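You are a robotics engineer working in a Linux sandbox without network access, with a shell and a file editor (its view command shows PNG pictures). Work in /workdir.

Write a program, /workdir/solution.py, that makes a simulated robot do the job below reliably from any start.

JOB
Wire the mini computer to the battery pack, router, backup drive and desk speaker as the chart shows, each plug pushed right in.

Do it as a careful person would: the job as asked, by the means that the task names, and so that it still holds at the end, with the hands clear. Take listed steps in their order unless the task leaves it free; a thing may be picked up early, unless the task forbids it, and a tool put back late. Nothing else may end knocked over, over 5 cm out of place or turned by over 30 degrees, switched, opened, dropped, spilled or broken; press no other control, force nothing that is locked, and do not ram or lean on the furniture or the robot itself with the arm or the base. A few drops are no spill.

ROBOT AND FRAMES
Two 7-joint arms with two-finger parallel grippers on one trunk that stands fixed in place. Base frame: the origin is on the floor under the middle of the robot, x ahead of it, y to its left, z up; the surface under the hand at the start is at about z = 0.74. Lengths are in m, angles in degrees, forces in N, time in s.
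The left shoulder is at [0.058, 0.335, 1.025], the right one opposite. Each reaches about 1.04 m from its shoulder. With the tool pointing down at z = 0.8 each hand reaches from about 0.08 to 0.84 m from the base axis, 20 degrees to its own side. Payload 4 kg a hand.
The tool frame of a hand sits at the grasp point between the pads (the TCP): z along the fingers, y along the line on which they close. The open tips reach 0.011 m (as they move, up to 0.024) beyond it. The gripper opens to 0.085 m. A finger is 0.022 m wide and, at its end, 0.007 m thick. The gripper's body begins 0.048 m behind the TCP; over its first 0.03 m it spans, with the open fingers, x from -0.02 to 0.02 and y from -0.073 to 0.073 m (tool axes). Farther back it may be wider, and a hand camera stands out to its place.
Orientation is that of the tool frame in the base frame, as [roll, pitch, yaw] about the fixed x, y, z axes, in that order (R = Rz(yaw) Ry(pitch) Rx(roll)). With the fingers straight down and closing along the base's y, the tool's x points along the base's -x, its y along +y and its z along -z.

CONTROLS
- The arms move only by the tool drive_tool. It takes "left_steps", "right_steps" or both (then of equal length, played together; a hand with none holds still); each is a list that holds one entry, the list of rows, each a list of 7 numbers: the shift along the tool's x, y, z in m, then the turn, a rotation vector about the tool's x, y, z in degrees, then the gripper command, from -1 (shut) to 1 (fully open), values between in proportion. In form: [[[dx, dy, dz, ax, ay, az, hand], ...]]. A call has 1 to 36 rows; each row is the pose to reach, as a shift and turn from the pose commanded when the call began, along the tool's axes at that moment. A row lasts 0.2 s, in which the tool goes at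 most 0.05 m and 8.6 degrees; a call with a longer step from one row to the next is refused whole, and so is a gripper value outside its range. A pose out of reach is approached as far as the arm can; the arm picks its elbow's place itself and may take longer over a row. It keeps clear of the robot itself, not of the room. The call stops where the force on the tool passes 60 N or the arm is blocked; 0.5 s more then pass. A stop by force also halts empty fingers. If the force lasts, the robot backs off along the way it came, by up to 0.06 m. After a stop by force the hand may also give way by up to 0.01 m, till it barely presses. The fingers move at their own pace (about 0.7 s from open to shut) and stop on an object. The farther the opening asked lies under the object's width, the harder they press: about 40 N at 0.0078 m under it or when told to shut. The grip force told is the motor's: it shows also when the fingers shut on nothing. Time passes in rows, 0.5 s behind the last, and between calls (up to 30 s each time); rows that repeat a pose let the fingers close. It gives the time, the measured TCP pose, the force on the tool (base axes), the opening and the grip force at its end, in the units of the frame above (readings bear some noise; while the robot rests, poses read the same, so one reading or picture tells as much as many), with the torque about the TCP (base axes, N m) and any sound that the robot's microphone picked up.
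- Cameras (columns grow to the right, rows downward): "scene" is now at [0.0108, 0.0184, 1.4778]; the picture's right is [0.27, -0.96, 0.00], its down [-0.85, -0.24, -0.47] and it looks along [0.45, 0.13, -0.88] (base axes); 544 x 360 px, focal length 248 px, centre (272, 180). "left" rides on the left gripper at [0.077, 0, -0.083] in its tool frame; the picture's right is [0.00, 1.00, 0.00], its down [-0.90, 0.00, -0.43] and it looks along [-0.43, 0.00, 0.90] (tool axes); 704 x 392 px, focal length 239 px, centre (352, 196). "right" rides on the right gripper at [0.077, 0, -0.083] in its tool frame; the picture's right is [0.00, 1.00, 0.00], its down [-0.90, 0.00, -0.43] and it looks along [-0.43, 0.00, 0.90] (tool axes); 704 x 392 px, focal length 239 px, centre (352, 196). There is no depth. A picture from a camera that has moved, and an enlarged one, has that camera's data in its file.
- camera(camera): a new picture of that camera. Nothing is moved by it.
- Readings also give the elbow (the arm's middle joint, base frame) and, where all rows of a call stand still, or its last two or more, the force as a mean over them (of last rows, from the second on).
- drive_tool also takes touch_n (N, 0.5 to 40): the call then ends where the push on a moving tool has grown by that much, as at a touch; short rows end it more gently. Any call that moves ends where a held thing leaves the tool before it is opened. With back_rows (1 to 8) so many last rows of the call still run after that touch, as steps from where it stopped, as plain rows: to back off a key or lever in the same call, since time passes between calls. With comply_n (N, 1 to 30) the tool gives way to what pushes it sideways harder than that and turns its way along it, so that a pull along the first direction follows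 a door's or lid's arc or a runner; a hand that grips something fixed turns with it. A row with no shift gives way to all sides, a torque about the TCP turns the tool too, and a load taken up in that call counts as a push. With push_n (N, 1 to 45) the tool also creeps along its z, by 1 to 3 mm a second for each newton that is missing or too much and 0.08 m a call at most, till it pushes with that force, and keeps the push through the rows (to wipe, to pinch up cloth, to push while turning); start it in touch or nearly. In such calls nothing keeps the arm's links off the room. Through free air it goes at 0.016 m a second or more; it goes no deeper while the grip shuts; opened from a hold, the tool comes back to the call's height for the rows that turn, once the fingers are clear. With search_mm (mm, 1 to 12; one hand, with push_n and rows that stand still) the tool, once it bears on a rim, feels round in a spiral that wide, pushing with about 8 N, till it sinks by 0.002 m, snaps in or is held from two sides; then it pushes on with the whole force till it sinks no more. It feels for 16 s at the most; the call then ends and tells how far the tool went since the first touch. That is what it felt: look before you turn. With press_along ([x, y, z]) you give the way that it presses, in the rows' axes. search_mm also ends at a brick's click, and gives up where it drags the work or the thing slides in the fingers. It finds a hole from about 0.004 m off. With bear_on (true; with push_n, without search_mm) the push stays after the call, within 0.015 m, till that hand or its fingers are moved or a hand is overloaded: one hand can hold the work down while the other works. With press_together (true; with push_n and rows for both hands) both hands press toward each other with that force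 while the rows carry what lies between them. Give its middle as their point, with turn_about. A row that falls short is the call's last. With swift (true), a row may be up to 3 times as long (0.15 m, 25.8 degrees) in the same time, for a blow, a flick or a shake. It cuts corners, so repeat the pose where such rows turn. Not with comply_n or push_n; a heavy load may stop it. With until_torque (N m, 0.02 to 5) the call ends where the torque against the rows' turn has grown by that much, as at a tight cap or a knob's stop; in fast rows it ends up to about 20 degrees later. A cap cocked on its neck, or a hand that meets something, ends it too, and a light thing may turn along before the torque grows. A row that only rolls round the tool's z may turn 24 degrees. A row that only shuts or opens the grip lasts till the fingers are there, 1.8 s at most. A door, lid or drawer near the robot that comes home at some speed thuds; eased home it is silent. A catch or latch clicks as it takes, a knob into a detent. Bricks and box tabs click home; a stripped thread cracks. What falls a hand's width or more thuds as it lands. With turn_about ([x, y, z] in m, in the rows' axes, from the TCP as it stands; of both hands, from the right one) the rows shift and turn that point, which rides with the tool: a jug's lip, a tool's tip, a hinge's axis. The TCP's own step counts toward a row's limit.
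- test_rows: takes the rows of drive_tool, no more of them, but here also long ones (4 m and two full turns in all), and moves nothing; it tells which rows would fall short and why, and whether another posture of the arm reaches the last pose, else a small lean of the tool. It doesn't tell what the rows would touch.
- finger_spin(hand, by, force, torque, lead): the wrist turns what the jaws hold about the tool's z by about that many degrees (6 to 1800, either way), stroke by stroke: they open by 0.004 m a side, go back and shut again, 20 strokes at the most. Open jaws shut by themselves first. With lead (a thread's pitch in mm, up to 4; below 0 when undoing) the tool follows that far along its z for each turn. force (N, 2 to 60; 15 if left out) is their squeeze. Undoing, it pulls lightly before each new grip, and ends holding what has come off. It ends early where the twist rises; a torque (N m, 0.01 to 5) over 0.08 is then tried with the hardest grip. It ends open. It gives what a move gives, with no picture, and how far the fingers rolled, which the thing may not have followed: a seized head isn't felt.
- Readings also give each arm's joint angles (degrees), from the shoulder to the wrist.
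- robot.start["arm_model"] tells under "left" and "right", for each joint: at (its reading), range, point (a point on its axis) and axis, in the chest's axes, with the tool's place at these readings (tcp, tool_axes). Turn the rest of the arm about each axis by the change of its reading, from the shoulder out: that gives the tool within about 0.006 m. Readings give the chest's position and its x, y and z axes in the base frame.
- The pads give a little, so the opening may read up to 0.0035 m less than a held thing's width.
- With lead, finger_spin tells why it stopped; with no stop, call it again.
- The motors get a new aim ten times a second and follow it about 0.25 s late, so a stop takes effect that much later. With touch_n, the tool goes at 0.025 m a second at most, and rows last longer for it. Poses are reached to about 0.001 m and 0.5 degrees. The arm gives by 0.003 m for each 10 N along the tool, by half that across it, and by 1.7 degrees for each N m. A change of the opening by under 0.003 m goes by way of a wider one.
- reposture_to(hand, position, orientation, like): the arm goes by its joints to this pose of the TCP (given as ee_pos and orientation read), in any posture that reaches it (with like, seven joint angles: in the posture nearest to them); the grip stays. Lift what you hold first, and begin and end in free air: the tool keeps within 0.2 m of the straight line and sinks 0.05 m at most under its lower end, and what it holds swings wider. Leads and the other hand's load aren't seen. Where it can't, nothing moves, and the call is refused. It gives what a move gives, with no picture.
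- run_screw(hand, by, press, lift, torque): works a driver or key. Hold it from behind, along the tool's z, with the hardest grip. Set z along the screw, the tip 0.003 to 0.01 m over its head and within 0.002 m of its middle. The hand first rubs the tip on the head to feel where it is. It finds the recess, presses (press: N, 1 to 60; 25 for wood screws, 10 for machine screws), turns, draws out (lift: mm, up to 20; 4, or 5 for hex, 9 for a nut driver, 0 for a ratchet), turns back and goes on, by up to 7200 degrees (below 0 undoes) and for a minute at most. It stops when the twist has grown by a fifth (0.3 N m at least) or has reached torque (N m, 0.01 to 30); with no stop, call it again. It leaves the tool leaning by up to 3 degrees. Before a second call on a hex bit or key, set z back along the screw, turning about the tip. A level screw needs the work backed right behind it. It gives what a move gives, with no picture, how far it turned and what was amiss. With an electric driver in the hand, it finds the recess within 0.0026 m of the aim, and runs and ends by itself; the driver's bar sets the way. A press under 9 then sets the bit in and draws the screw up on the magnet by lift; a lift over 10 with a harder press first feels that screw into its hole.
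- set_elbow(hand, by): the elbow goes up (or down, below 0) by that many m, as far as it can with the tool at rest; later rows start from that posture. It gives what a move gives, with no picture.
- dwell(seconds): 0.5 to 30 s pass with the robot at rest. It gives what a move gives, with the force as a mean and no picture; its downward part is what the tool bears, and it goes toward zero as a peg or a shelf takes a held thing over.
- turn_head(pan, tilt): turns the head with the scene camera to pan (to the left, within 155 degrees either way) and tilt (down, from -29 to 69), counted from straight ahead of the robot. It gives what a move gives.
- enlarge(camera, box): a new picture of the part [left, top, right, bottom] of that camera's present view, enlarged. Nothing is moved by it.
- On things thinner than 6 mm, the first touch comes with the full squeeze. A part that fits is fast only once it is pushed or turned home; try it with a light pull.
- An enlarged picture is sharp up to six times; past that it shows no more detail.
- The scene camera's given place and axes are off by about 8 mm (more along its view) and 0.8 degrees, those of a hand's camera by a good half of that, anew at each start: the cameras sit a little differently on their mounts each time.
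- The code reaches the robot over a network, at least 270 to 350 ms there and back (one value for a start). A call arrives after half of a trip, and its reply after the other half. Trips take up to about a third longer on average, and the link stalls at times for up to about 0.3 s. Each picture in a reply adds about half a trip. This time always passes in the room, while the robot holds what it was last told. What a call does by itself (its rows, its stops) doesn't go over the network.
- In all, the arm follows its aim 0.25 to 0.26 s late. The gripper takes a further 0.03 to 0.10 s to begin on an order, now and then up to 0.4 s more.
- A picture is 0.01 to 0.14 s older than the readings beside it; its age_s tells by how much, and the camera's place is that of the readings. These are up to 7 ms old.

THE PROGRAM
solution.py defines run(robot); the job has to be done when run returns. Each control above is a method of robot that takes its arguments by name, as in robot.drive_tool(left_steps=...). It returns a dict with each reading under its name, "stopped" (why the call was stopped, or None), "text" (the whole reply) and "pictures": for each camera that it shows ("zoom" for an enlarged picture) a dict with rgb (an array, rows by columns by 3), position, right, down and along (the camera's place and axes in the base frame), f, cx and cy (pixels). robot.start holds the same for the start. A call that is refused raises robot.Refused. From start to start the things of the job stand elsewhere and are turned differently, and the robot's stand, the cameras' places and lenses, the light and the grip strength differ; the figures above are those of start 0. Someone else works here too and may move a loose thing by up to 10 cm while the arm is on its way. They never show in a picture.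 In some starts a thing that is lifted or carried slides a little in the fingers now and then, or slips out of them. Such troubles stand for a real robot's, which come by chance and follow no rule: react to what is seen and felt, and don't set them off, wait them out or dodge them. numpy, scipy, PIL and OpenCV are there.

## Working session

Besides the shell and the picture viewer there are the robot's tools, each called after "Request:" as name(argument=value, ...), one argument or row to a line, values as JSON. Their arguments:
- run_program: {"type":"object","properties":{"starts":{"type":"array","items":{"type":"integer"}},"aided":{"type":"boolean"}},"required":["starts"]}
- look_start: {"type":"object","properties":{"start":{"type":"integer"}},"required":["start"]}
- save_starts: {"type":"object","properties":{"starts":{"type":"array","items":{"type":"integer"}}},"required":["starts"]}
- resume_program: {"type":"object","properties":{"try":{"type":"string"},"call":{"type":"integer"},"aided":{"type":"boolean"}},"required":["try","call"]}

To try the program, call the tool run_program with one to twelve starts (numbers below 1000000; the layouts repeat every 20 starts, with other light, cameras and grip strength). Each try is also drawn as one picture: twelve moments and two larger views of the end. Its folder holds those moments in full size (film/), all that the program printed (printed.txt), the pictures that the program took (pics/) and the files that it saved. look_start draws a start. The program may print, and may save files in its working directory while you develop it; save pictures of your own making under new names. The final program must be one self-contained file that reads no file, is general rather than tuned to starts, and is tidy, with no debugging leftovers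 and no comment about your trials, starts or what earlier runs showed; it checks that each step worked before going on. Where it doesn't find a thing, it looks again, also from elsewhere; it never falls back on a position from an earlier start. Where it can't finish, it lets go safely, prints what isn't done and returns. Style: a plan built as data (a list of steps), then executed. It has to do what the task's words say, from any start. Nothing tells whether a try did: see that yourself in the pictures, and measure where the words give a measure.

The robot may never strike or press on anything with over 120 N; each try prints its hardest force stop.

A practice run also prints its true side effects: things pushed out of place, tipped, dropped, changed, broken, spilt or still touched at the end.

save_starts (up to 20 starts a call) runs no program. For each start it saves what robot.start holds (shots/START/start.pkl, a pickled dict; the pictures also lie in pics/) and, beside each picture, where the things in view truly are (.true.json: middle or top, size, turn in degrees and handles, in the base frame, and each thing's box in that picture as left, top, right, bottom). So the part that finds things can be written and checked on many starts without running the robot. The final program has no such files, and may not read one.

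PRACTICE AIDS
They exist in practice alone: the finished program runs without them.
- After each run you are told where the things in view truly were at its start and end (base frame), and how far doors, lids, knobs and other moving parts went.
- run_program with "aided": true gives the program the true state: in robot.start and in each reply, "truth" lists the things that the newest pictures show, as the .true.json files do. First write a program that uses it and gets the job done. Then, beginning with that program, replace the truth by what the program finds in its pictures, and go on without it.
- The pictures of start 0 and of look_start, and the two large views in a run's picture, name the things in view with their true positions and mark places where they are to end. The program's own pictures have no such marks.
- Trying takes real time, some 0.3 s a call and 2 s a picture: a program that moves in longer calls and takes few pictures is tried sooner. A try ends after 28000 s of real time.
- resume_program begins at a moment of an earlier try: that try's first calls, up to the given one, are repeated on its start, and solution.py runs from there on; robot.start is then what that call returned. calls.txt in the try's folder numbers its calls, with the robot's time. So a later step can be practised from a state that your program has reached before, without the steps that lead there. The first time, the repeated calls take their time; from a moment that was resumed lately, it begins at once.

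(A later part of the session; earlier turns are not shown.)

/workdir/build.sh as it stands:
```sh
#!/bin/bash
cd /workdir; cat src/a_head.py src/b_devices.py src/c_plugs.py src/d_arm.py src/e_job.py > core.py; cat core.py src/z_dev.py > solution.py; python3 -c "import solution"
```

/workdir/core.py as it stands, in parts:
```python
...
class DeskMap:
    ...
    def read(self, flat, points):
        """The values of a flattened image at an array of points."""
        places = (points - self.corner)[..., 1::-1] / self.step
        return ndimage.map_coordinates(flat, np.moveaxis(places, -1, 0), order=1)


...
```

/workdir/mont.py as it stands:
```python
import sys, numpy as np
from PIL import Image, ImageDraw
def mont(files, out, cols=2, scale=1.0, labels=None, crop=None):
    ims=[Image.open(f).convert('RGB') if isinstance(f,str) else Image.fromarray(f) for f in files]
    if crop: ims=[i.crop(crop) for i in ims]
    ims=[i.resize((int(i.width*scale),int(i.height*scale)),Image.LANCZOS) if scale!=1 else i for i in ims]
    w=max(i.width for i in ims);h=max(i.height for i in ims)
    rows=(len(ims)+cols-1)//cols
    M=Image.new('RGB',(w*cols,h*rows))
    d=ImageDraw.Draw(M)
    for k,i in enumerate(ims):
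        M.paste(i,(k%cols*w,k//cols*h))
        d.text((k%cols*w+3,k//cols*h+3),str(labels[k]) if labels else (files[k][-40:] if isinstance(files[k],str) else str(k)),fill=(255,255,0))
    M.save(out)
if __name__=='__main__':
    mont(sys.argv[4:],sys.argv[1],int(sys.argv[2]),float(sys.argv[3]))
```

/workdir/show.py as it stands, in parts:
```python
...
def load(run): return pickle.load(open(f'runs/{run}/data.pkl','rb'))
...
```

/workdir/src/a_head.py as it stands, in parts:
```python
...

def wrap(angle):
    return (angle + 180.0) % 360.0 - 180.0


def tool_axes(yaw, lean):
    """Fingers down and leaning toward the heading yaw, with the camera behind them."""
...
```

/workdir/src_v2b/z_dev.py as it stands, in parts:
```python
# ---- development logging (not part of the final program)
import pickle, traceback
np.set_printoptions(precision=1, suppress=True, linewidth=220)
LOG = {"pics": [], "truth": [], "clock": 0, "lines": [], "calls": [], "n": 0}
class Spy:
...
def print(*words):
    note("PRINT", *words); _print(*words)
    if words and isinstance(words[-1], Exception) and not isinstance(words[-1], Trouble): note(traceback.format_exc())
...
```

View /workdir/v/s.png

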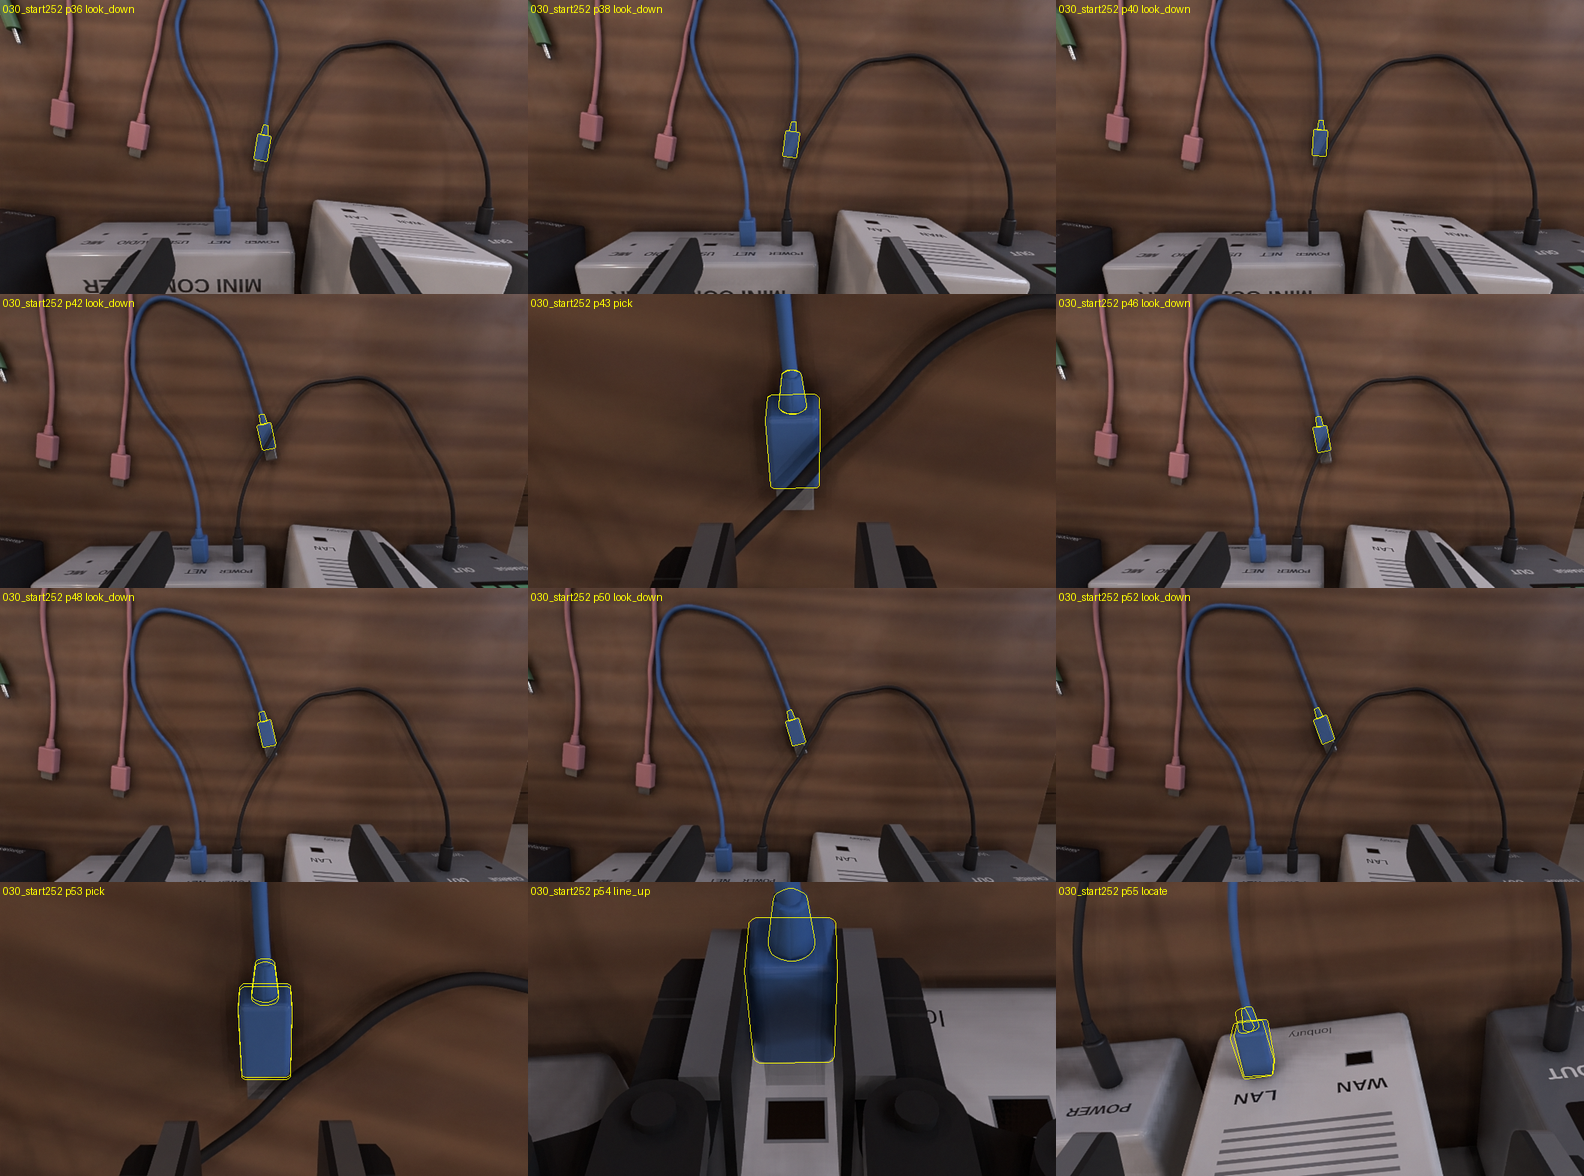

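```bash
cd /workdir && cp -r src src_v2c && python3 - <<'E'
import ast,re,collections
src=open('core.py').read(); tree=ast.parse(src)
print('long lines',[i+1 for i,l in enumerate(src.splitlines()) if len(l)>120])
print('trailing ws',[i+1 for i,l in enumerate(src.splitlines()) if l!=l.rstrip()])
words=collections.Counter(re.findall(r'[A-Za-z_]\w*',src))
names=set()
for n in ast.walk(tree):
    if isinstance(n,(ast.FunctionDef,ast.ClassDef)): names.add(n.name)
    elif isinstance(n,ast.Name) and isinstance(n.ctx,ast.Store): names.add(n.id)
    elif isinstance(n,ast.Attribute) and isinstance(n.ctx,ast.Store): names.add(n.attr)
    elif isinstance(n,ast.alias): names.add(n.asname or n.name)
print('once',[n for n in names if words[n]<2])
for f in ast.walk(tree):
    if isinstance(f,ast.FunctionDef):
        loads={n.id for n in ast.walk(f) if isinstance(n,ast.Name) and isinstance(n.ctx,ast.Load)}
        st={n.id for n in ast.walk(f) if isinstance(n,ast.Name) and isinstance(n.ctx,ast.Store)}|{a.arg for a in f.args.args}
        u=st-loads-{'_','self'}
        if u: print(f.name,'unused',u)
print([l.strip() for l in src.splitlines() if re.search(r'open\(|truth|pickle|trial[s ]|start \d|debug|TODO|earlier',l)])
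E
grep -n "#" core.py | cut -c1-170
```

```text
long lines []
trailing ws []
once ['wrap']
['trial = guess.moved(turned=turned).moved(back=back)', 'return np.append(size * gaps.sum(1) + trial[-1], 0.5 * trial / slack[free])']
26:# The wiring chart: each lead with the two sockets that it joins.
63:    sockets: dict       # label: (u, lead, width of the label)
64:    brand: tuple        # text, width
65:    bars: tuple = ()    # u from, u to, z from, z to, grey
66:    discs: tuple = ()   # z, radius, grey
86:# ---------------------------------------------------------------- geometry
262:# ---------------------------------------------------------------- seeing the devices
265:WHOLE_FRONT = (8, 150)      # heights in mm of the part of a front that is matched
448:# ---------------------------------------------------------------- seeing the plugs
451:HOLD_BACK = 16.0    # mm from the front of a plug's body to the middle of the fingers
481:    if lead == "power":     # black, but for a narrow gleam between darker parts
493:    if lead == "data" and not shaded:   # pink that is darker than the desk is then a mirror image
727:# ---------------------------------------------------------------- the arms
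734:WRIST = np.array([0.0, 0.0, -0.31])     # in the tool frame
735:EASY_POSTURE = [-35.0, 30.0, -80.0, 95.0, 35.0, 80.0, 125.0]    # elbow up and out, no joint near its end
909:# ---------------------------------------------------------------- the job
911:LEAN = 16.0             # the fingers lean toward the tip, so that the hand stays off the device
912:CARRY_HEIGHT = 0.068    # a carried plug passes over the leads that are already in
913:LOOK_HEIGHT = 0.175     # a hand that only looks stays above the tallest device
914:STAND_OFF = 0.020       # from the tip to the socket, for the last look
915:MOUTH = 0.003           # a tip that is deeper than this is guided by the socket
916:SNAG = 4.5              # a lead that is moved pulls less than this, unless it has caught on something
917:AIMS = ((0, 0), (0, 0), (0, 1.3), (0, -1.3), (1.3, 0), (-1.3, 0))   # mm to the left and up, tried in turn
947:        self.untouched = set()  # ends that were seen seated since a lead was last gripped
948:        self.phantoms = []      # places where a closer look found no plug
949:        self.awkward = False    # the last plug could not be taken or carried from where it lay
960:    # ---- getting about
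1013:    # ---- finding the devices
1098:    # ---- finding the plugs
1104:        images["data"] = np.maximum(images["data"], view.burnt_out)     # the palest lead may show as white
1163:    # ---- taking a plug
1253:    # ---- plugging in
1339:        pose = pose_for(in_hand(lying, grasp), plug).shifted(-0.006 * UP)   # a deep grip, as the plug may droop
1368:# ---------------------------------------------------------------- the plan
1382:    Step(Job.survey),   # once more, now with calibrated cameras
```

```bash
cd /workdir && python3 - <<'E'
p='src/a_head.py'; s=open(p).read()
w='''def wrap(angle):
    return (angle + 180.0) % 360.0 - 180.0


'''
assert w in s
open(p,'w').write(s.replace(w,''))
p='src/z_dev.py'; s=open(p).read()
open(p,'w').write(s.replace('import pickle, traceback\n','import pickle, traceback\ndef wrap(angle): return (angle + 180.0) % 360.0 - 180.0\n'))
E
./build.sh && cp core.py solution.py && mkdir -p /tmp/iso && cp solution.py /tmp/iso/ && cd /tmp/iso && python3 -c "import solution; print(len(solution.PLAN), 'steps')" && grep -c "" solution.py && grep -n "pickle\|LOG\|wrap" solution.py; md5sum /workdir/solution.py
```

```text
17 steps
1404
d6a311f7685c9eb14980590d9f251422  /workdir/solution.py
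```

Request:
run_program(
  starts=[300,301,302,303,304,305,306,307,308,309],
  aided=false,
)

```text
start 300: the program ran to its end; ended at 722 s after 348 calls; force stops 0; side effects: none; picture: runs/031_start300/film.png
truly, at the start (base frame, m): power lead middle [0.386, 0.35, 0.742]; power plug middle [0.509, 0.308, 0.746], turned -127.0 degrees; power plug middle [0.461, 0.244, 0.746], turned -127.0 degrees; network lead middle [0.401, 0.008, 0.743]; network plug middle [0.522, 0.062, 0.746], turned -84.0 degrees; network plug middle [0.53, -0.018, 0.746], turned -84.0 degrees; data lead middle [0.335, -0.034, 0.743]; data plug middle [0.45, 0.027, 0.745], turned -80.0 degrees; data plug middle [0.464, -0.051, 0.745], turned -80.0 degrees; audio lead middle [0.364, -0.2, 0.742]; audio plug middle [0.495, -0.184, 0.745], turned -101.0 degrees; audio plug middle [0.48, -0.263, 0.745], turned -101.0 degrees; backup drive middle [0.631, -0.226, 0.81], turned -104.0 degrees; router middle [0.641, 0.171, 0.805], turned -93.0 degrees; wiring chart middle [0.781, -0.02, 1.033], turned -90.0 degrees; mini computer middle [0.636, -0.024, 0.779], turned -88.0 degrees
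truly, at the end (base frame, m): power lead middle [0.451, 0.166, 0.76]; power plug middle [0.567, 0.283, 0.78], turned -82.0 degrees; power plug middle [0.559, 0.054, 0.78], turned -89.0 degrees; network lead middle [0.447, 0.075, 0.758]; network plug middle [0.575, 0.146, 0.78], turned -93.0 degrees; network plug middle [0.562, 0.013, 0.78], turned -88.0 degrees; data lead middle [0.443, -0.108, 0.759]; data plug middle [0.561, -0.026, 0.78], turned -88.0 degrees; data plug middle [0.559, -0.208, 0.78], turned -104.0 degrees; audio lead middle [0.467, -0.221, 0.762]; audio plug middle [0.565, -0.067, 0.78], turned -88.0 degrees; audio plug middle [0.569, -0.366, 0.78], turned -83.0 degrees; desk calendar middle [0.587, -0.595, 0.85], turned -90.0 degrees; note pack middle [0.442, -0.55, 0.785], turned -90.0 degrees; basket divider middle [0.527, -0.595, 0.788], turned 0.0 degrees; tab pack middle [0.442, -0.65, 0.785], turned -90.0 degrees
Done: all four leads are plugged in at both ends.

start 301: the program ran to its end; ended at 644 s after 305 calls; force stops 0; side effects: none; picture: runs/031_start301/film.png
truly, at the start (base frame, m): power lead middle [0.369, 0.274, 0.742]; power plug middle [0.498, 0.292, 0.746], turned -100.0 degrees; power plug middle [0.485, 0.213, 0.746], turned -100.0 degrees; network lead middle [0.332, 0.088, 0.743]; network plug middle [0.46, 0.121, 0.746], turned -93.0 degrees; network plug middle [0.456, 0.042, 0.746], turned -93.0 degrees; data lead middle [0.393, -0.029, 0.742]; data plug middle [0.523, -0.034, 0.745], turned -110.0 degrees; data plug middle [0.496, -0.109, 0.745], turned -110.0 degrees; audio lead middle [0.382, -0.352, 0.742]; audio plug middle [0.507, -0.309, 0.745], turned -89.0 degrees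; audio plug middle [0.509, -0.389, 0.745], turned -89.0 degrees; router middle [0.634, 0.163, 0.805], turned -87.0 degrees; battery pack middle [0.637, 0.31, 0.797], turned -90.0 degrees; backup drive middle [0.628, -0.206, 0.81], turned -86.0 degrees; desk speaker middle [0.632, -0.357, 0.815], turned -83.0 degrees
truly, at the end (base frame, m): power lead middle [0.453, 0.165, 0.761]; power plug middle [0.562, 0.285, 0.78], turned -90.0 degrees; power plug middle [0.567, 0.051, 0.78], turned -90.0 degrees; network lead middle [0.444, 0.08, 0.758]; network plug middle [0.564, 0.133, 0.78], turned -87.0 degrees; network plug middle [0.568, 0.01, 0.78], turned -90.0 degrees; data lead middle [0.443, -0.117, 0.758]; data plug middle [0.567, -0.029, 0.78], turned -90.0 degrees; data plug middle [0.552, -0.211, 0.78], turned -86.0 degrees; audio lead middle [0.464, -0.22, 0.764]; audio plug middle [0.568, -0.07, 0.78], turned -90.0 degrees; audio plug middle [0.561, -0.366, 0.78], turned -83.0 degrees; desk calendar middle [0.587, -0.595, 0.85], turned -90.0 degrees; note pack middle [0.442, -0.55, 0.785], turned -90.0 degrees; basket divider middle [0.527, -0.595, 0.788], turned 0.0 degrees; tab pack middle [0.442, -0.65, 0.785], turned -90.0 degrees
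Done: all four leads are plugged in at both ends.

start 302: the program ran to its end; ended at 684 s after 338 calls; force stops 0; side effects: none; picture: runs/031_start302/film.png
truly, at the start (base frame, m): power lead middle [0.49, 0.246, 0.742]; power plug middle [0.596, 0.321, 0.746], turned -72.0 degrees; power plug middle [0.62, 0.245, 0.746], turned -72.0 degrees; network lead middle [0.447, 0.047, 0.743]; network plug middle [0.572, 0.087, 0.746], turned -89.0 degrees; network plug middle [0.573, 0.007, 0.746], turned -89.0 degrees; data lead middle [0.418, 0.009, 0.742]; data plug middle [0.542, 0.048, 0.745], turned -90.0 degrees; data plug middle [0.541, -0.032, 0.745], turned -90.0 degrees; audio lead middle [0.444, -0.195, 0.742]; audio plug middle [0.557, -0.125, 0.745], turned -76.0 degrees; audio plug middle [0.577, -0.202, 0.745], turned -76.0 degrees; backup drive middle [0.733, -0.16, 0.81], turned -83.0 degrees; desk speaker middle [0.739, -0.295, 0.815], turned -99.0 degrees
truly, at the end (base frame, m): power lead middle [0.548, 0.227, 0.759]; power plug middle [0.643, 0.353, 0.78], turned -90.0 degrees; power plug middle [0.673, 0.11, 0.78], turned -91.0 degrees; network lead middle [0.546, 0.138, 0.759]; network plug middle [0.661, 0.211, 0.78], turned -95.0 degrees; network plug middle [0.674, 0.07, 0.78], turned -90.0 degrees; data lead middle [0.55, -0.069, 0.759]; data plug middle [0.671, 0.03, 0.78], turned -88.0 degrees; data plug middle [0.658, -0.168, 0.779], turned -84.0 degrees; audio lead middle [0.564, -0.142, 0.759]; audio plug middle [0.675, -0.01, 0.78], turned -89.0 degrees; audio plug middle [0.667, -0.284, 0.78], turned -99.0 degrees; note pack middle [0.542, -0.5, 0.785], turned -90.0 degrees; felt wiper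 middle [0.452, -0.55, 0.765], turned -90.0 degrees; tab pack middle [0.542, -0.6, 0.785], turned -90.0 degrees; desk calendar middle [0.687, -0.545, 0.85], turned -90.0 degrees
Done: all four leads are plugged in at both ends.

start 303: the program ran to its end; ended at 677 s after 331 calls; force stops 0; side effects: none; picture: runs/031_start303/film.png
truly, at the start (base frame, m): power lead middle [0.294, 0.109, 0.742]; power plug middle [0.413, 0.161, 0.746], turned -84.0 degrees; power plug middle [0.421, 0.081, 0.746], turned -84.0 degrees; network lead middle [0.336, -0.095, 0.743]; network plug middle [0.454, -0.036, 0.746], turned -81.0 degrees; network plug middle [0.466, -0.115, 0.746], turned -81.0 degrees; data lead middle [0.294, -0.218, 0.742]; data plug middle [0.418, -0.179, 0.745], turned -91.0 degrees; data plug middle [0.417, -0.259, 0.745], turned -91.0 degrees; audio lead middle [0.322, -0.464, 0.742]; audio plug middle [0.441, -0.406, 0.745], turned -82.0 degrees; audio plug middle [0.453, -0.485, 0.745], turned -82.0 degrees; desk speaker middle [0.59, -0.419, 0.815], turned -88.0 degrees; router middle [0.577, 0.077, 0.805], turned -89.0 degrees; backup drive middle [0.586, -0.302, 0.81], turned -102.0 degrees; battery pack middle [0.571, 0.22, 0.797], turned -85.0 degrees
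truly, at the end (base frame, m): power lead middle [0.387, 0.074, 0.759]; power plug middle [0.499, 0.189, 0.78], turned -85.0 degrees; power plug middle [0.5, -0.035, 0.78], turned -88.0 degrees; network lead middle [0.384, -0.017, 0.759]; network plug middle [0.509, 0.048, 0.78], turned -89.0 degrees; network plug middle [0.503, -0.075, 0.78], turned -88.0 degrees; data lead middle [0.389, -0.2, 0.759]; data plug middle [0.503, -0.115, 0.78], turned -87.0 degrees; data plug middle [0.512, -0.287, 0.78], turned -102.0 degrees; audio lead middle [0.404, -0.294, 0.761]; audio plug middle [0.506, -0.155, 0.78], turned -87.0 degrees; audio plug middle [0.518, -0.422, 0.78], turned -88.0 degrees; desk calendar middle [0.537, -0.695, 0.85], turned -90.0 degrees; note pack middle [0.392, -0.65, 0.785], turned -90.0 degrees; basket divider middle [0.477, -0.695, 0.788], turned 0.0 degrees; desk speaker middle [0.59, -0.419, 0.815], turned -88.0 degrees
Done: all four leads are plugged in at both ends.

start 304: the program ran to its end; ended at 714 s after 361 calls; force stops 0; side effects: none; picture: runs/031_start304/film.png
truly, at the start (base frame, m): power lead middle [0.228, 0.162, 0.742]; power plug middle [0.348, 0.213, 0.746], turned -85.0 degrees; power plug middle [0.355, 0.133, 0.746], turned -85.0 degrees; network lead middle [0.323, -0.007, 0.743]; network plug middle [0.434, 0.064, 0.746], turned -75.0 degrees; network plug middle [0.455, -0.013, 0.746], turned -75.0 degrees; data lead middle [0.283, -0.144, 0.742]; data plug middle [0.402, -0.091, 0.745], turned -84.0 degrees; data plug middle [0.41, -0.17, 0.745], turned -84.0 degrees; audio lead middle [0.328, -0.292, 0.742]; audio plug middle [0.453, -0.246, 0.745], turned -87.0 degrees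; audio plug middle [0.456, -0.326, 0.745], turned -87.0 degrees; router middle [0.57, 0.117, 0.805], turned -93.0 degrees; backup drive middle [0.579, -0.27, 0.81], turned -89.0 degrees; desk speaker middle [0.579, -0.389, 0.815], turned -105.0 degrees; wiring chart middle [0.731, -0.07, 1.033], turned -90.0 degrees
truly, at the end (base frame, m): power lead middle [0.408, 0.131, 0.761]; power plug middle [0.52, 0.251, 0.78], turned -89.0 degrees; power plug middle [0.515, 0.008, 0.78], turned -90.0 degrees; network lead middle [0.393, 0.023, 0.758]; network plug middle [0.512, 0.09, 0.78], turned -92.0 degrees; network plug middle [0.519, -0.032, 0.78], turned -89.0 degrees; data lead middle [0.395, -0.17, 0.76]; data plug middle [0.516, -0.073, 0.78], turned -87.0 degrees; data plug middle [0.504, -0.271, 0.78], turned -89.0 degrees; audio lead middle [0.404, -0.233, 0.759]; audio plug middle [0.519, -0.112, 0.78], turned -88.0 degrees; audio plug middle [0.509, -0.37, 0.78], turned -105.0 degrees; desk calendar middle [0.537, -0.645, 0.85], turned -90.0 degrees; note pack middle [0.392, -0.6, 0.785], turned -90.0 degrees; basket divider middle [0.477, -0.645, 0.788], turned 0.0 degrees; desk speaker middle [0.579, -0.389, 0.815], turned -105.0 degrees
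Done: all four leads are plugged in at both ends.

start 305: the program ran to its end; ended at 670 s after 323 calls; force stops 0; side effects: none; picture: runs/031_start305/film.png
truly, at the start (base frame, m): power lead middle [0.462, 0.295, 0.742]; power plug middle [0.59, 0.271, 0.746], turned -119.0 degrees; power plug middle [0.552, 0.2, 0.746], turned -119.0 degrees; network lead middle [0.465, -0.004, 0.743]; network plug middle [0.549, 0.097, 0.746], turned -57.0 degrees; network plug middle [0.592, 0.03, 0.746], turned -57.0 degrees; data lead middle [0.451, -0.142, 0.742]; data plug middle [0.566, -0.082, 0.745], turned -81.0 degrees; data plug middle [0.579, -0.161, 0.745], turned -81.0 degrees; audio lead middle [0.402, -0.265, 0.742]; audio plug middle [0.525, -0.217, 0.745], turned -86.0 degrees; audio plug middle [0.53, -0.297, 0.745], turned -86.0 degrees; router middle [0.74, 0.193, 0.805], turned -92.0 degrees; battery pack middle [0.721, 0.324, 0.797], turned -83.0 degrees; backup drive middle [0.743, -0.209, 0.81], turned -97.0 degrees; desk speaker middle [0.724, -0.346, 0.815], turned -90.0 degrees
truly, at the end (base frame, m): power lead middle [0.544, 0.172, 0.76]; power plug middle [0.65, 0.289, 0.78], turned -82.0 degrees; power plug middle [0.665, 0.069, 0.78], turned -90.0 degrees; network lead middle [0.548, 0.099, 0.759]; network plug middle [0.675, 0.168, 0.78], turned -92.0 degrees; network plug middle [0.666, 0.029, 0.78], turned -90.0 degrees; data lead middle [0.55, -0.104, 0.759]; data plug middle [0.665, -0.011, 0.78], turned -89.0 degrees; data plug middle [0.669, -0.2, 0.78], turned -97.0 degrees; audio lead middle [0.558, -0.196, 0.762]; audio plug middle [0.667, -0.051, 0.78], turned -89.0 degrees; audio plug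 middle [0.651, -0.346, 0.78], turned -90.0 degrees; note pack middle [0.542, -0.55, 0.785], turned -90.0 degrees; felt wiper middle [0.452, -0.6, 0.765], turned -90.0 degrees; tab pack middle [0.542, -0.65, 0.785], turned -90.0 degrees; desk calendar middle [0.687, -0.595, 0.85], turned -90.0 degrees
Done: all four leads are plugged in at both ends.

start 306: the program ran to its end; ended at 722 s after 355 calls; force stops 0; side effects: none; picture: runs/031_start306/film.png
truly, at the start (base frame, m): power lead middle [0.285, 0.135, 0.742]; power plug middle [0.402, 0.191, 0.746], turned -82.0 degrees; power plug middle [0.412, 0.113, 0.746], turned -82.0 degrees; network lead middle [0.37, 0.051, 0.743]; network plug middle [0.504, 0.08, 0.746], turned -103.0 degrees; network plug middle [0.486, 0.002, 0.746], turned -103.0 degrees; data lead middle [0.377, -0.091, 0.742]; data plug middle [0.497, -0.04, 0.745], turned -85.0 degrees; data plug middle [0.504, -0.12, 0.745], turned -85.0 degrees; audio lead middle [0.295, -0.343, 0.742]; audio plug middle [0.408, -0.275, 0.745], turned -77.0 degrees; audio plug middle [0.427, -0.353, 0.745], turned -77.0 degrees; backup drive middle [0.62, -0.272, 0.81], turned -96.0 degrees; desk speaker middle [0.633, -0.392, 0.815], turned -95.0 degrees; wiring chart middle [0.78, -0.072, 1.033], turned -91.0 degrees; router middle [0.625, 0.123, 0.805], turned -79.0 degrees
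truly, at the end (base frame, m): power lead middle [0.453, 0.132, 0.759]; power plug middle [0.55, 0.257, 0.78], turned -96.0 degrees; power plug middle [0.573, 0.011, 0.779], turned -91.0 degrees; network lead middle [0.452, 0.01, 0.758]; network plug middle [0.571, 0.081, 0.78], turned -77.0 degrees; network plug middle [0.575, -0.03, 0.78], turned -90.0 degrees; data lead middle [0.444, -0.158, 0.759]; data plug middle [0.573, -0.07, 0.78], turned -89.0 degrees; data plug middle [0.546, -0.265, 0.78], turned -97.0 degrees; audio lead middle [0.46, -0.243, 0.764]; audio plug middle [0.575, -0.11, 0.78], turned -90.0 degrees; audio plug middle [0.56, -0.386, 0.78], turned -95.0 degrees; desk calendar middle [0.587, -0.645, 0.85], turned -90.0 degrees; note pack middle [0.442, -0.6, 0.785], turned -90.0 degrees; basket divider middle [0.527, -0.645, 0.788], turned 0.0 degrees; tab pack middle [0.442, -0.7, 0.785], turned -90.0 degrees
Done: all four leads are plugged in at both ends.

start 307: the program ran to its end; ended at 687 s after 336 calls; force stops 0; side effects: none; picture: runs/031_start307/film.png
truly, at the start (base frame, m): power lead middle [0.4, 0.233, 0.742]; power plug middle [0.526, 0.202, 0.746], turned -122.0 degrees; power plug middle [0.484, 0.134, 0.746], turned -122.0 degrees; network lead middle [0.332, -0.029, 0.743]; network plug middle [0.457, 0.013, 0.746], turned -89.0 degrees; network plug middle [0.458, -0.067, 0.746], turned -89.0 degrees; data lead middle [0.343, -0.238, 0.742]; data plug middle [0.455, -0.173, 0.745], turned -78.0 degrees; data plug middle [0.472, -0.251, 0.745], turned -78.0 degrees; audio lead middle [0.357, -0.414, 0.742]; audio plug middle [0.484, -0.376, 0.745], turned -91.0 degrees; audio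 plug middle [0.483, -0.455, 0.745], turned -91.0 degrees; desk speaker middle [0.638, -0.424, 0.815], turned -82.0 degrees; backup drive middle [0.62, -0.303, 0.81], turned -93.0 degrees; router middle [0.63, 0.085, 0.805], turned -75.0 degrees; wiring chart middle [0.781, -0.12, 1.033], turned -90.0 degrees
truly, at the end (base frame, m): power lead middle [0.449, 0.084, 0.76]; power plug middle [0.562, 0.205, 0.78], turned -91.0 degrees; power plug middle [0.554, -0.044, 0.78], turned -92.0 degrees; network lead middle [0.442, -0.031, 0.759]; network plug middle [0.572, 0.04, 0.78], turned -75.0 degrees; network plug middle [0.555, -0.084, 0.78], turned -91.0 degrees; data lead middle [0.431, -0.208, 0.758]; data plug middle [0.553, -0.124, 0.78], turned -91.0 degrees; data plug middle [0.544, -0.3, 0.78], turned -93.0 degrees; audio lead middle [0.454, -0.305, 0.762]; audio plug middle [0.554, -0.164, 0.78], turned -91.0 degrees; audio plug middle [0.566, -0.434, 0.78], turned -82.0 degrees; desk calendar middle [0.587, -0.695, 0.85], turned -90.0 degrees; note pack middle [0.442, -0.65, 0.785], turned -90.0 degrees; basket divider middle [0.527, -0.695, 0.788], turned 0.0 degrees; tab pack middle [0.442, -0.75, 0.785], turned -90.0 degrees
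Done: all four leads are plugged in at both ends.

start 308: the program ran to its end; ended at 769 s after 372 calls; force stops 0; side effects: none; picture: runs/031_start308/film.png
truly, at the start (base frame, m): power lead middle [0.461, 0.38, 0.741]; power plug middle [0.587, 0.347, 0.746], turned -123.0 degrees; power plug middle [0.543, 0.28, 0.746], turned -123.0 degrees; network lead middle [0.363, 0.088, 0.743]; network plug middle [0.495, 0.088, 0.746], turned -108.0 degrees; network plug middle [0.471, 0.011, 0.746], turned -108.0 degrees; data lead middle [0.391, -0.106, 0.742]; data plug middle [0.506, -0.045, 0.745], turned -80.0 degrees; data plug middle [0.519, -0.124, 0.745], turned -80.0 degrees; audio lead middle [0.349, -0.285, 0.742]; audio plug middle [0.468, -0.227, 0.745], turned -81.0 degrees; audio plug middle [0.48, -0.306, 0.745], turned -81.0 degrees; backup drive middle [0.676, -0.224, 0.81], turned -109.0 degrees; router middle [0.684, 0.19, 0.805], turned -84.0 degrees; desk speaker middle [0.68, -0.348, 0.815], turned -98.0 degrees; battery pack middle [0.691, 0.319, 0.797], turned -90.0 degrees
truly, at the end (base frame, m): power lead middle [0.5, 0.185, 0.759]; power plug middle [0.617, 0.294, 0.78], turned -90.0 degrees; power plug middle [0.608, 0.068, 0.78], turned -95.0 degrees; network lead middle [0.493, 0.093, 0.758]; network plug middle [0.622, 0.154, 0.779], turned -83.0 degrees; network plug middle [0.608, 0.027, 0.78], turned -94.0 degrees; data lead middle [0.489, -0.093, 0.759]; data plug middle [0.603, -0.012, 0.78], turned -94.0 degrees; data plug middle [0.606, -0.2, 0.78], turned -108.0 degrees; audio lead middle [0.501, -0.191, 0.761]; audio plug middle [0.601, -0.053, 0.78], turned -94.0 degrees; audio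 plug middle [0.609, -0.339, 0.78], turned -98.0 degrees; note pack middle [0.492, -0.55, 0.785], turned -90.0 degrees; desk calendar middle [0.637, -0.595, 0.85], turned -90.0 degrees; basket divider middle [0.577, -0.595, 0.788], turned 0.0 degrees; tab pack middle [0.492, -0.65, 0.785], turned -90.0 degrees
Done: all four leads are plugged in at both ends.

start 309: the program ran to its end; ended at 695 s after 349 calls; force stops 0; side effects: none; picture: runs/031_start309/film.png
truly, at the start (base frame, m): power lead middle [0.293, 0.26, 0.742]; power plug middle [0.423, 0.265, 0.746], turned -106.0 degrees; power plug middle [0.401, 0.188, 0.746], turned -106.0 degrees; network lead middle [0.306, 0.029, 0.743]; network plug middle [0.434, 0.061, 0.746], turned -94.0 degrees; network plug middle [0.429, -0.019, 0.746], turned -94.0 degrees; data lead middle [0.347, -0.177, 0.742]; data plug middle [0.433, -0.08, 0.745], turned -60.0 degrees; data plug middle [0.474, -0.148, 0.745], turned -60.0 degrees; audio lead middle [0.268, -0.417, 0.742]; audio plug middle [0.356, -0.317, 0.745], turned -59.0 degrees; audio plug middle [0.397, -0.386, 0.745], turned -59.0 degrees; router middle [0.584, 0.125, 0.805], turned -82.0 degrees; battery pack middle [0.567, 0.257, 0.797], turned -91.0 degrees; wiring chart middle [0.731, -0.07, 1.033], turned -90.0 degrees; mini computer middle [0.58, -0.069, 0.779], turned -90.0 degrees
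truly, at the end (base frame, m): power lead middle [0.386, 0.121, 0.76]; power plug middle [0.492, 0.234, 0.78], turned -91.0 degrees; power plug middle [0.506, 0.011, 0.78], turned -90.0 degrees; network lead middle [0.392, 0.022, 0.759]; network plug middle [0.521, 0.087, 0.78], turned -82.0 degrees; network plug middle [0.507, -0.029, 0.78], turned -90.0 degrees; data lead middle [0.397, -0.177, 0.759]; data plug middle [0.505, -0.069, 0.78], turned -89.0 degrees; data plug middle [0.517, -0.266, 0.78], turned -78.0 degrees; audio lead middle [0.406, -0.256, 0.762]; audio plug middle [0.508, -0.109, 0.78], turned -89.0 degrees; audio plug middle [0.511, -0.394, 0.78], turned -84.0 degrees; desk calendar middle [0.537, -0.645, 0.85], turned -90.0 degrees; note pack middle [0.392, -0.6, 0.785], turned -90.0 degrees; basket divider middle [0.477, -0.645, 0.788], turned 0.0 degrees; desk speaker middle [0.583, -0.387, 0.815], turned -84.0 degrees
Done: all four leads are plugged in at both ends.
```

```bash
cd /workdir && md5sum solution.py core.py && ls runs | tail -11 && ls runs/031_start306 runs/031_start306/film && ls runs/031_start306/pics | tail -8 && cat runs/031_start3*/printed.txt | sort | uniq -c && head -c 600 runs/031_start306/calls.txt
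```

```text
d6a311f7685c9eb14980590d9f251422  solution.py
d6a311f7685c9eb14980590d9f251422  core.py
030_start266
031_start300
031_start301
031_start302
031_start303
031_start304
031_start305
031_start306
031_start307
031_start308
031_start309
runs/031_start306:
calls.txt
film
film.png
pics
printed.txt
solution.py

runs/031_start306/film:
00_0s.png
01_47s.png
02_77s.png
03_127s.png
04_163s.png
05_203s.png
06_240s.png
07_299s.png
08_374s.png
09_467s.png
10_585s.png
11_722s.png
387_zoom.json
387_zoom.png
390_zoom.json
390_zoom.png
392_zoom.json
392_zoom.png
394_zoom.json
394_zoom.png
     10 Done: all four leads are plugged in at both ends.
1 4.0 s reposture_to
2 4.3 s camera
3 8.3 s reposture_to
4 11.9 s reposture_to
5 12.2 s camera
6 16.7 s reposture_to
7 41.1 s drive_tool
8 41.5 s camera
9 42.0 s enlarge
10 46.0 s drive_tool
11 46.4 s enlarge
12 50.4 s drive_tool
13 50.7 s enlarge
14 54.0 s drive_tool
15 54.4 s enlarge
16 60.9 s drive_tool
17 65.1 s drive_tool
18 65.4 s camera
19 65.9 s enlarge
20 69.4 s drive_tool
21 69.7 s enlarge
22 73.4 s drive_tool
23 73.7 s enlarge
24 77.2 s drive_tool
25 77.7 s enlarge
26 83.8 s drive_tool
27 85.3 s reposture_to
28 88.3 s reposture_to
29 91.8 s reposture_to
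30 92.2 s camera
31 95.9 s re
```

View /workdir/runs/031_start306/film.png

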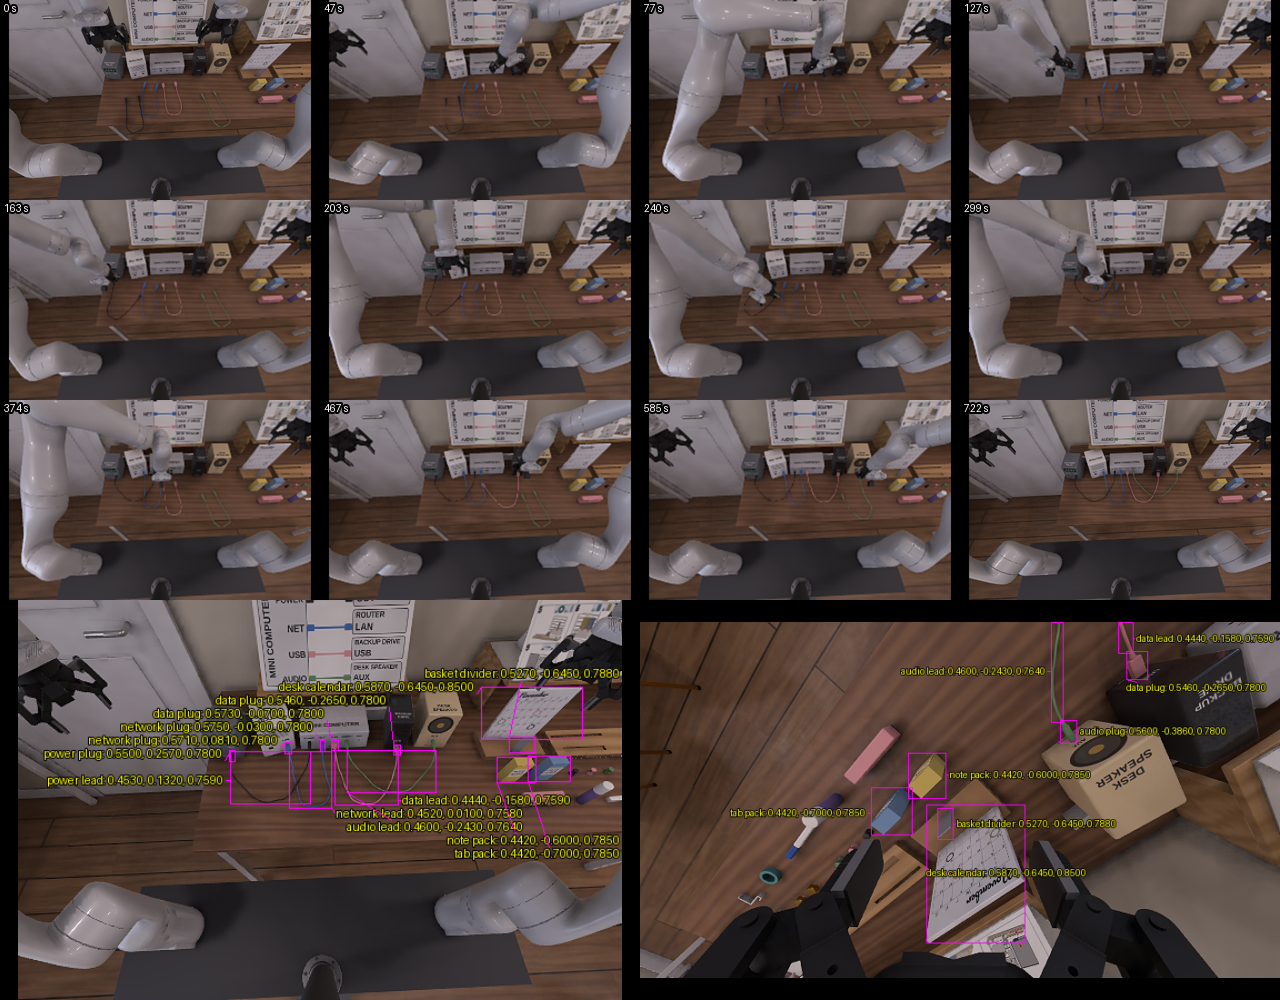

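```bash
cd /workdir && cat > fin.py <<'E'
import sys,glob,json,numpy as np,cv2
from mont import mont
def rows(prefix):
    ims=[];lab=[]
    for run in sorted(glob.glob(f'runs/{prefix}*')):
        fs=sorted(glob.glob(run+'/pics/*_zoom.json'))
        # the newest device close-ups, one for each place
        got=[]
        for f in fs[::-1][:14]:
            j=json.load(open(f)); p=np.array(j['position'] if 'position' in j else j['camera']['position'])
            if p[2]<0.95 or j.get('f',600)<480: continue
            if all(abs(p[1]-q)>0.07 for q,_ in got): got.append((p[1],f))
        got=sorted(got)[:5]
        for y,f in got+[got[-1]]*(5-len(got)):
            ims.append(cv2.cvtColor(cv2.imread(f[:-5]+'.png'),cv2.COLOR_BGR2RGB)[::-1,::-1].copy()); lab.append(run[-3:]+' '+f.split('/')[-1][:3])
    return ims,lab
ims,lab=rows(sys.argv[1])
mont(ims[:25],'v/f1.png',5,0.5,lab[:25]); mont(ims[25:],'v/f2.png',5,0.5,lab[25:])
E
cat runs/031_start306/pics/394_zoom.json | head -c 500; python3 fin.py 031
```

```text
{"position": [0.4209, -0.3686, 0.9822], "right": [0.0801, 0.9968, 0.0025], "down": [0.7862, -0.0647, 0.6145], "along": [0.6128, -0.0472, -0.7889], "f": 669.4, "cx": 375.0, "cy": 203.3, "age_s": 0.031}
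```

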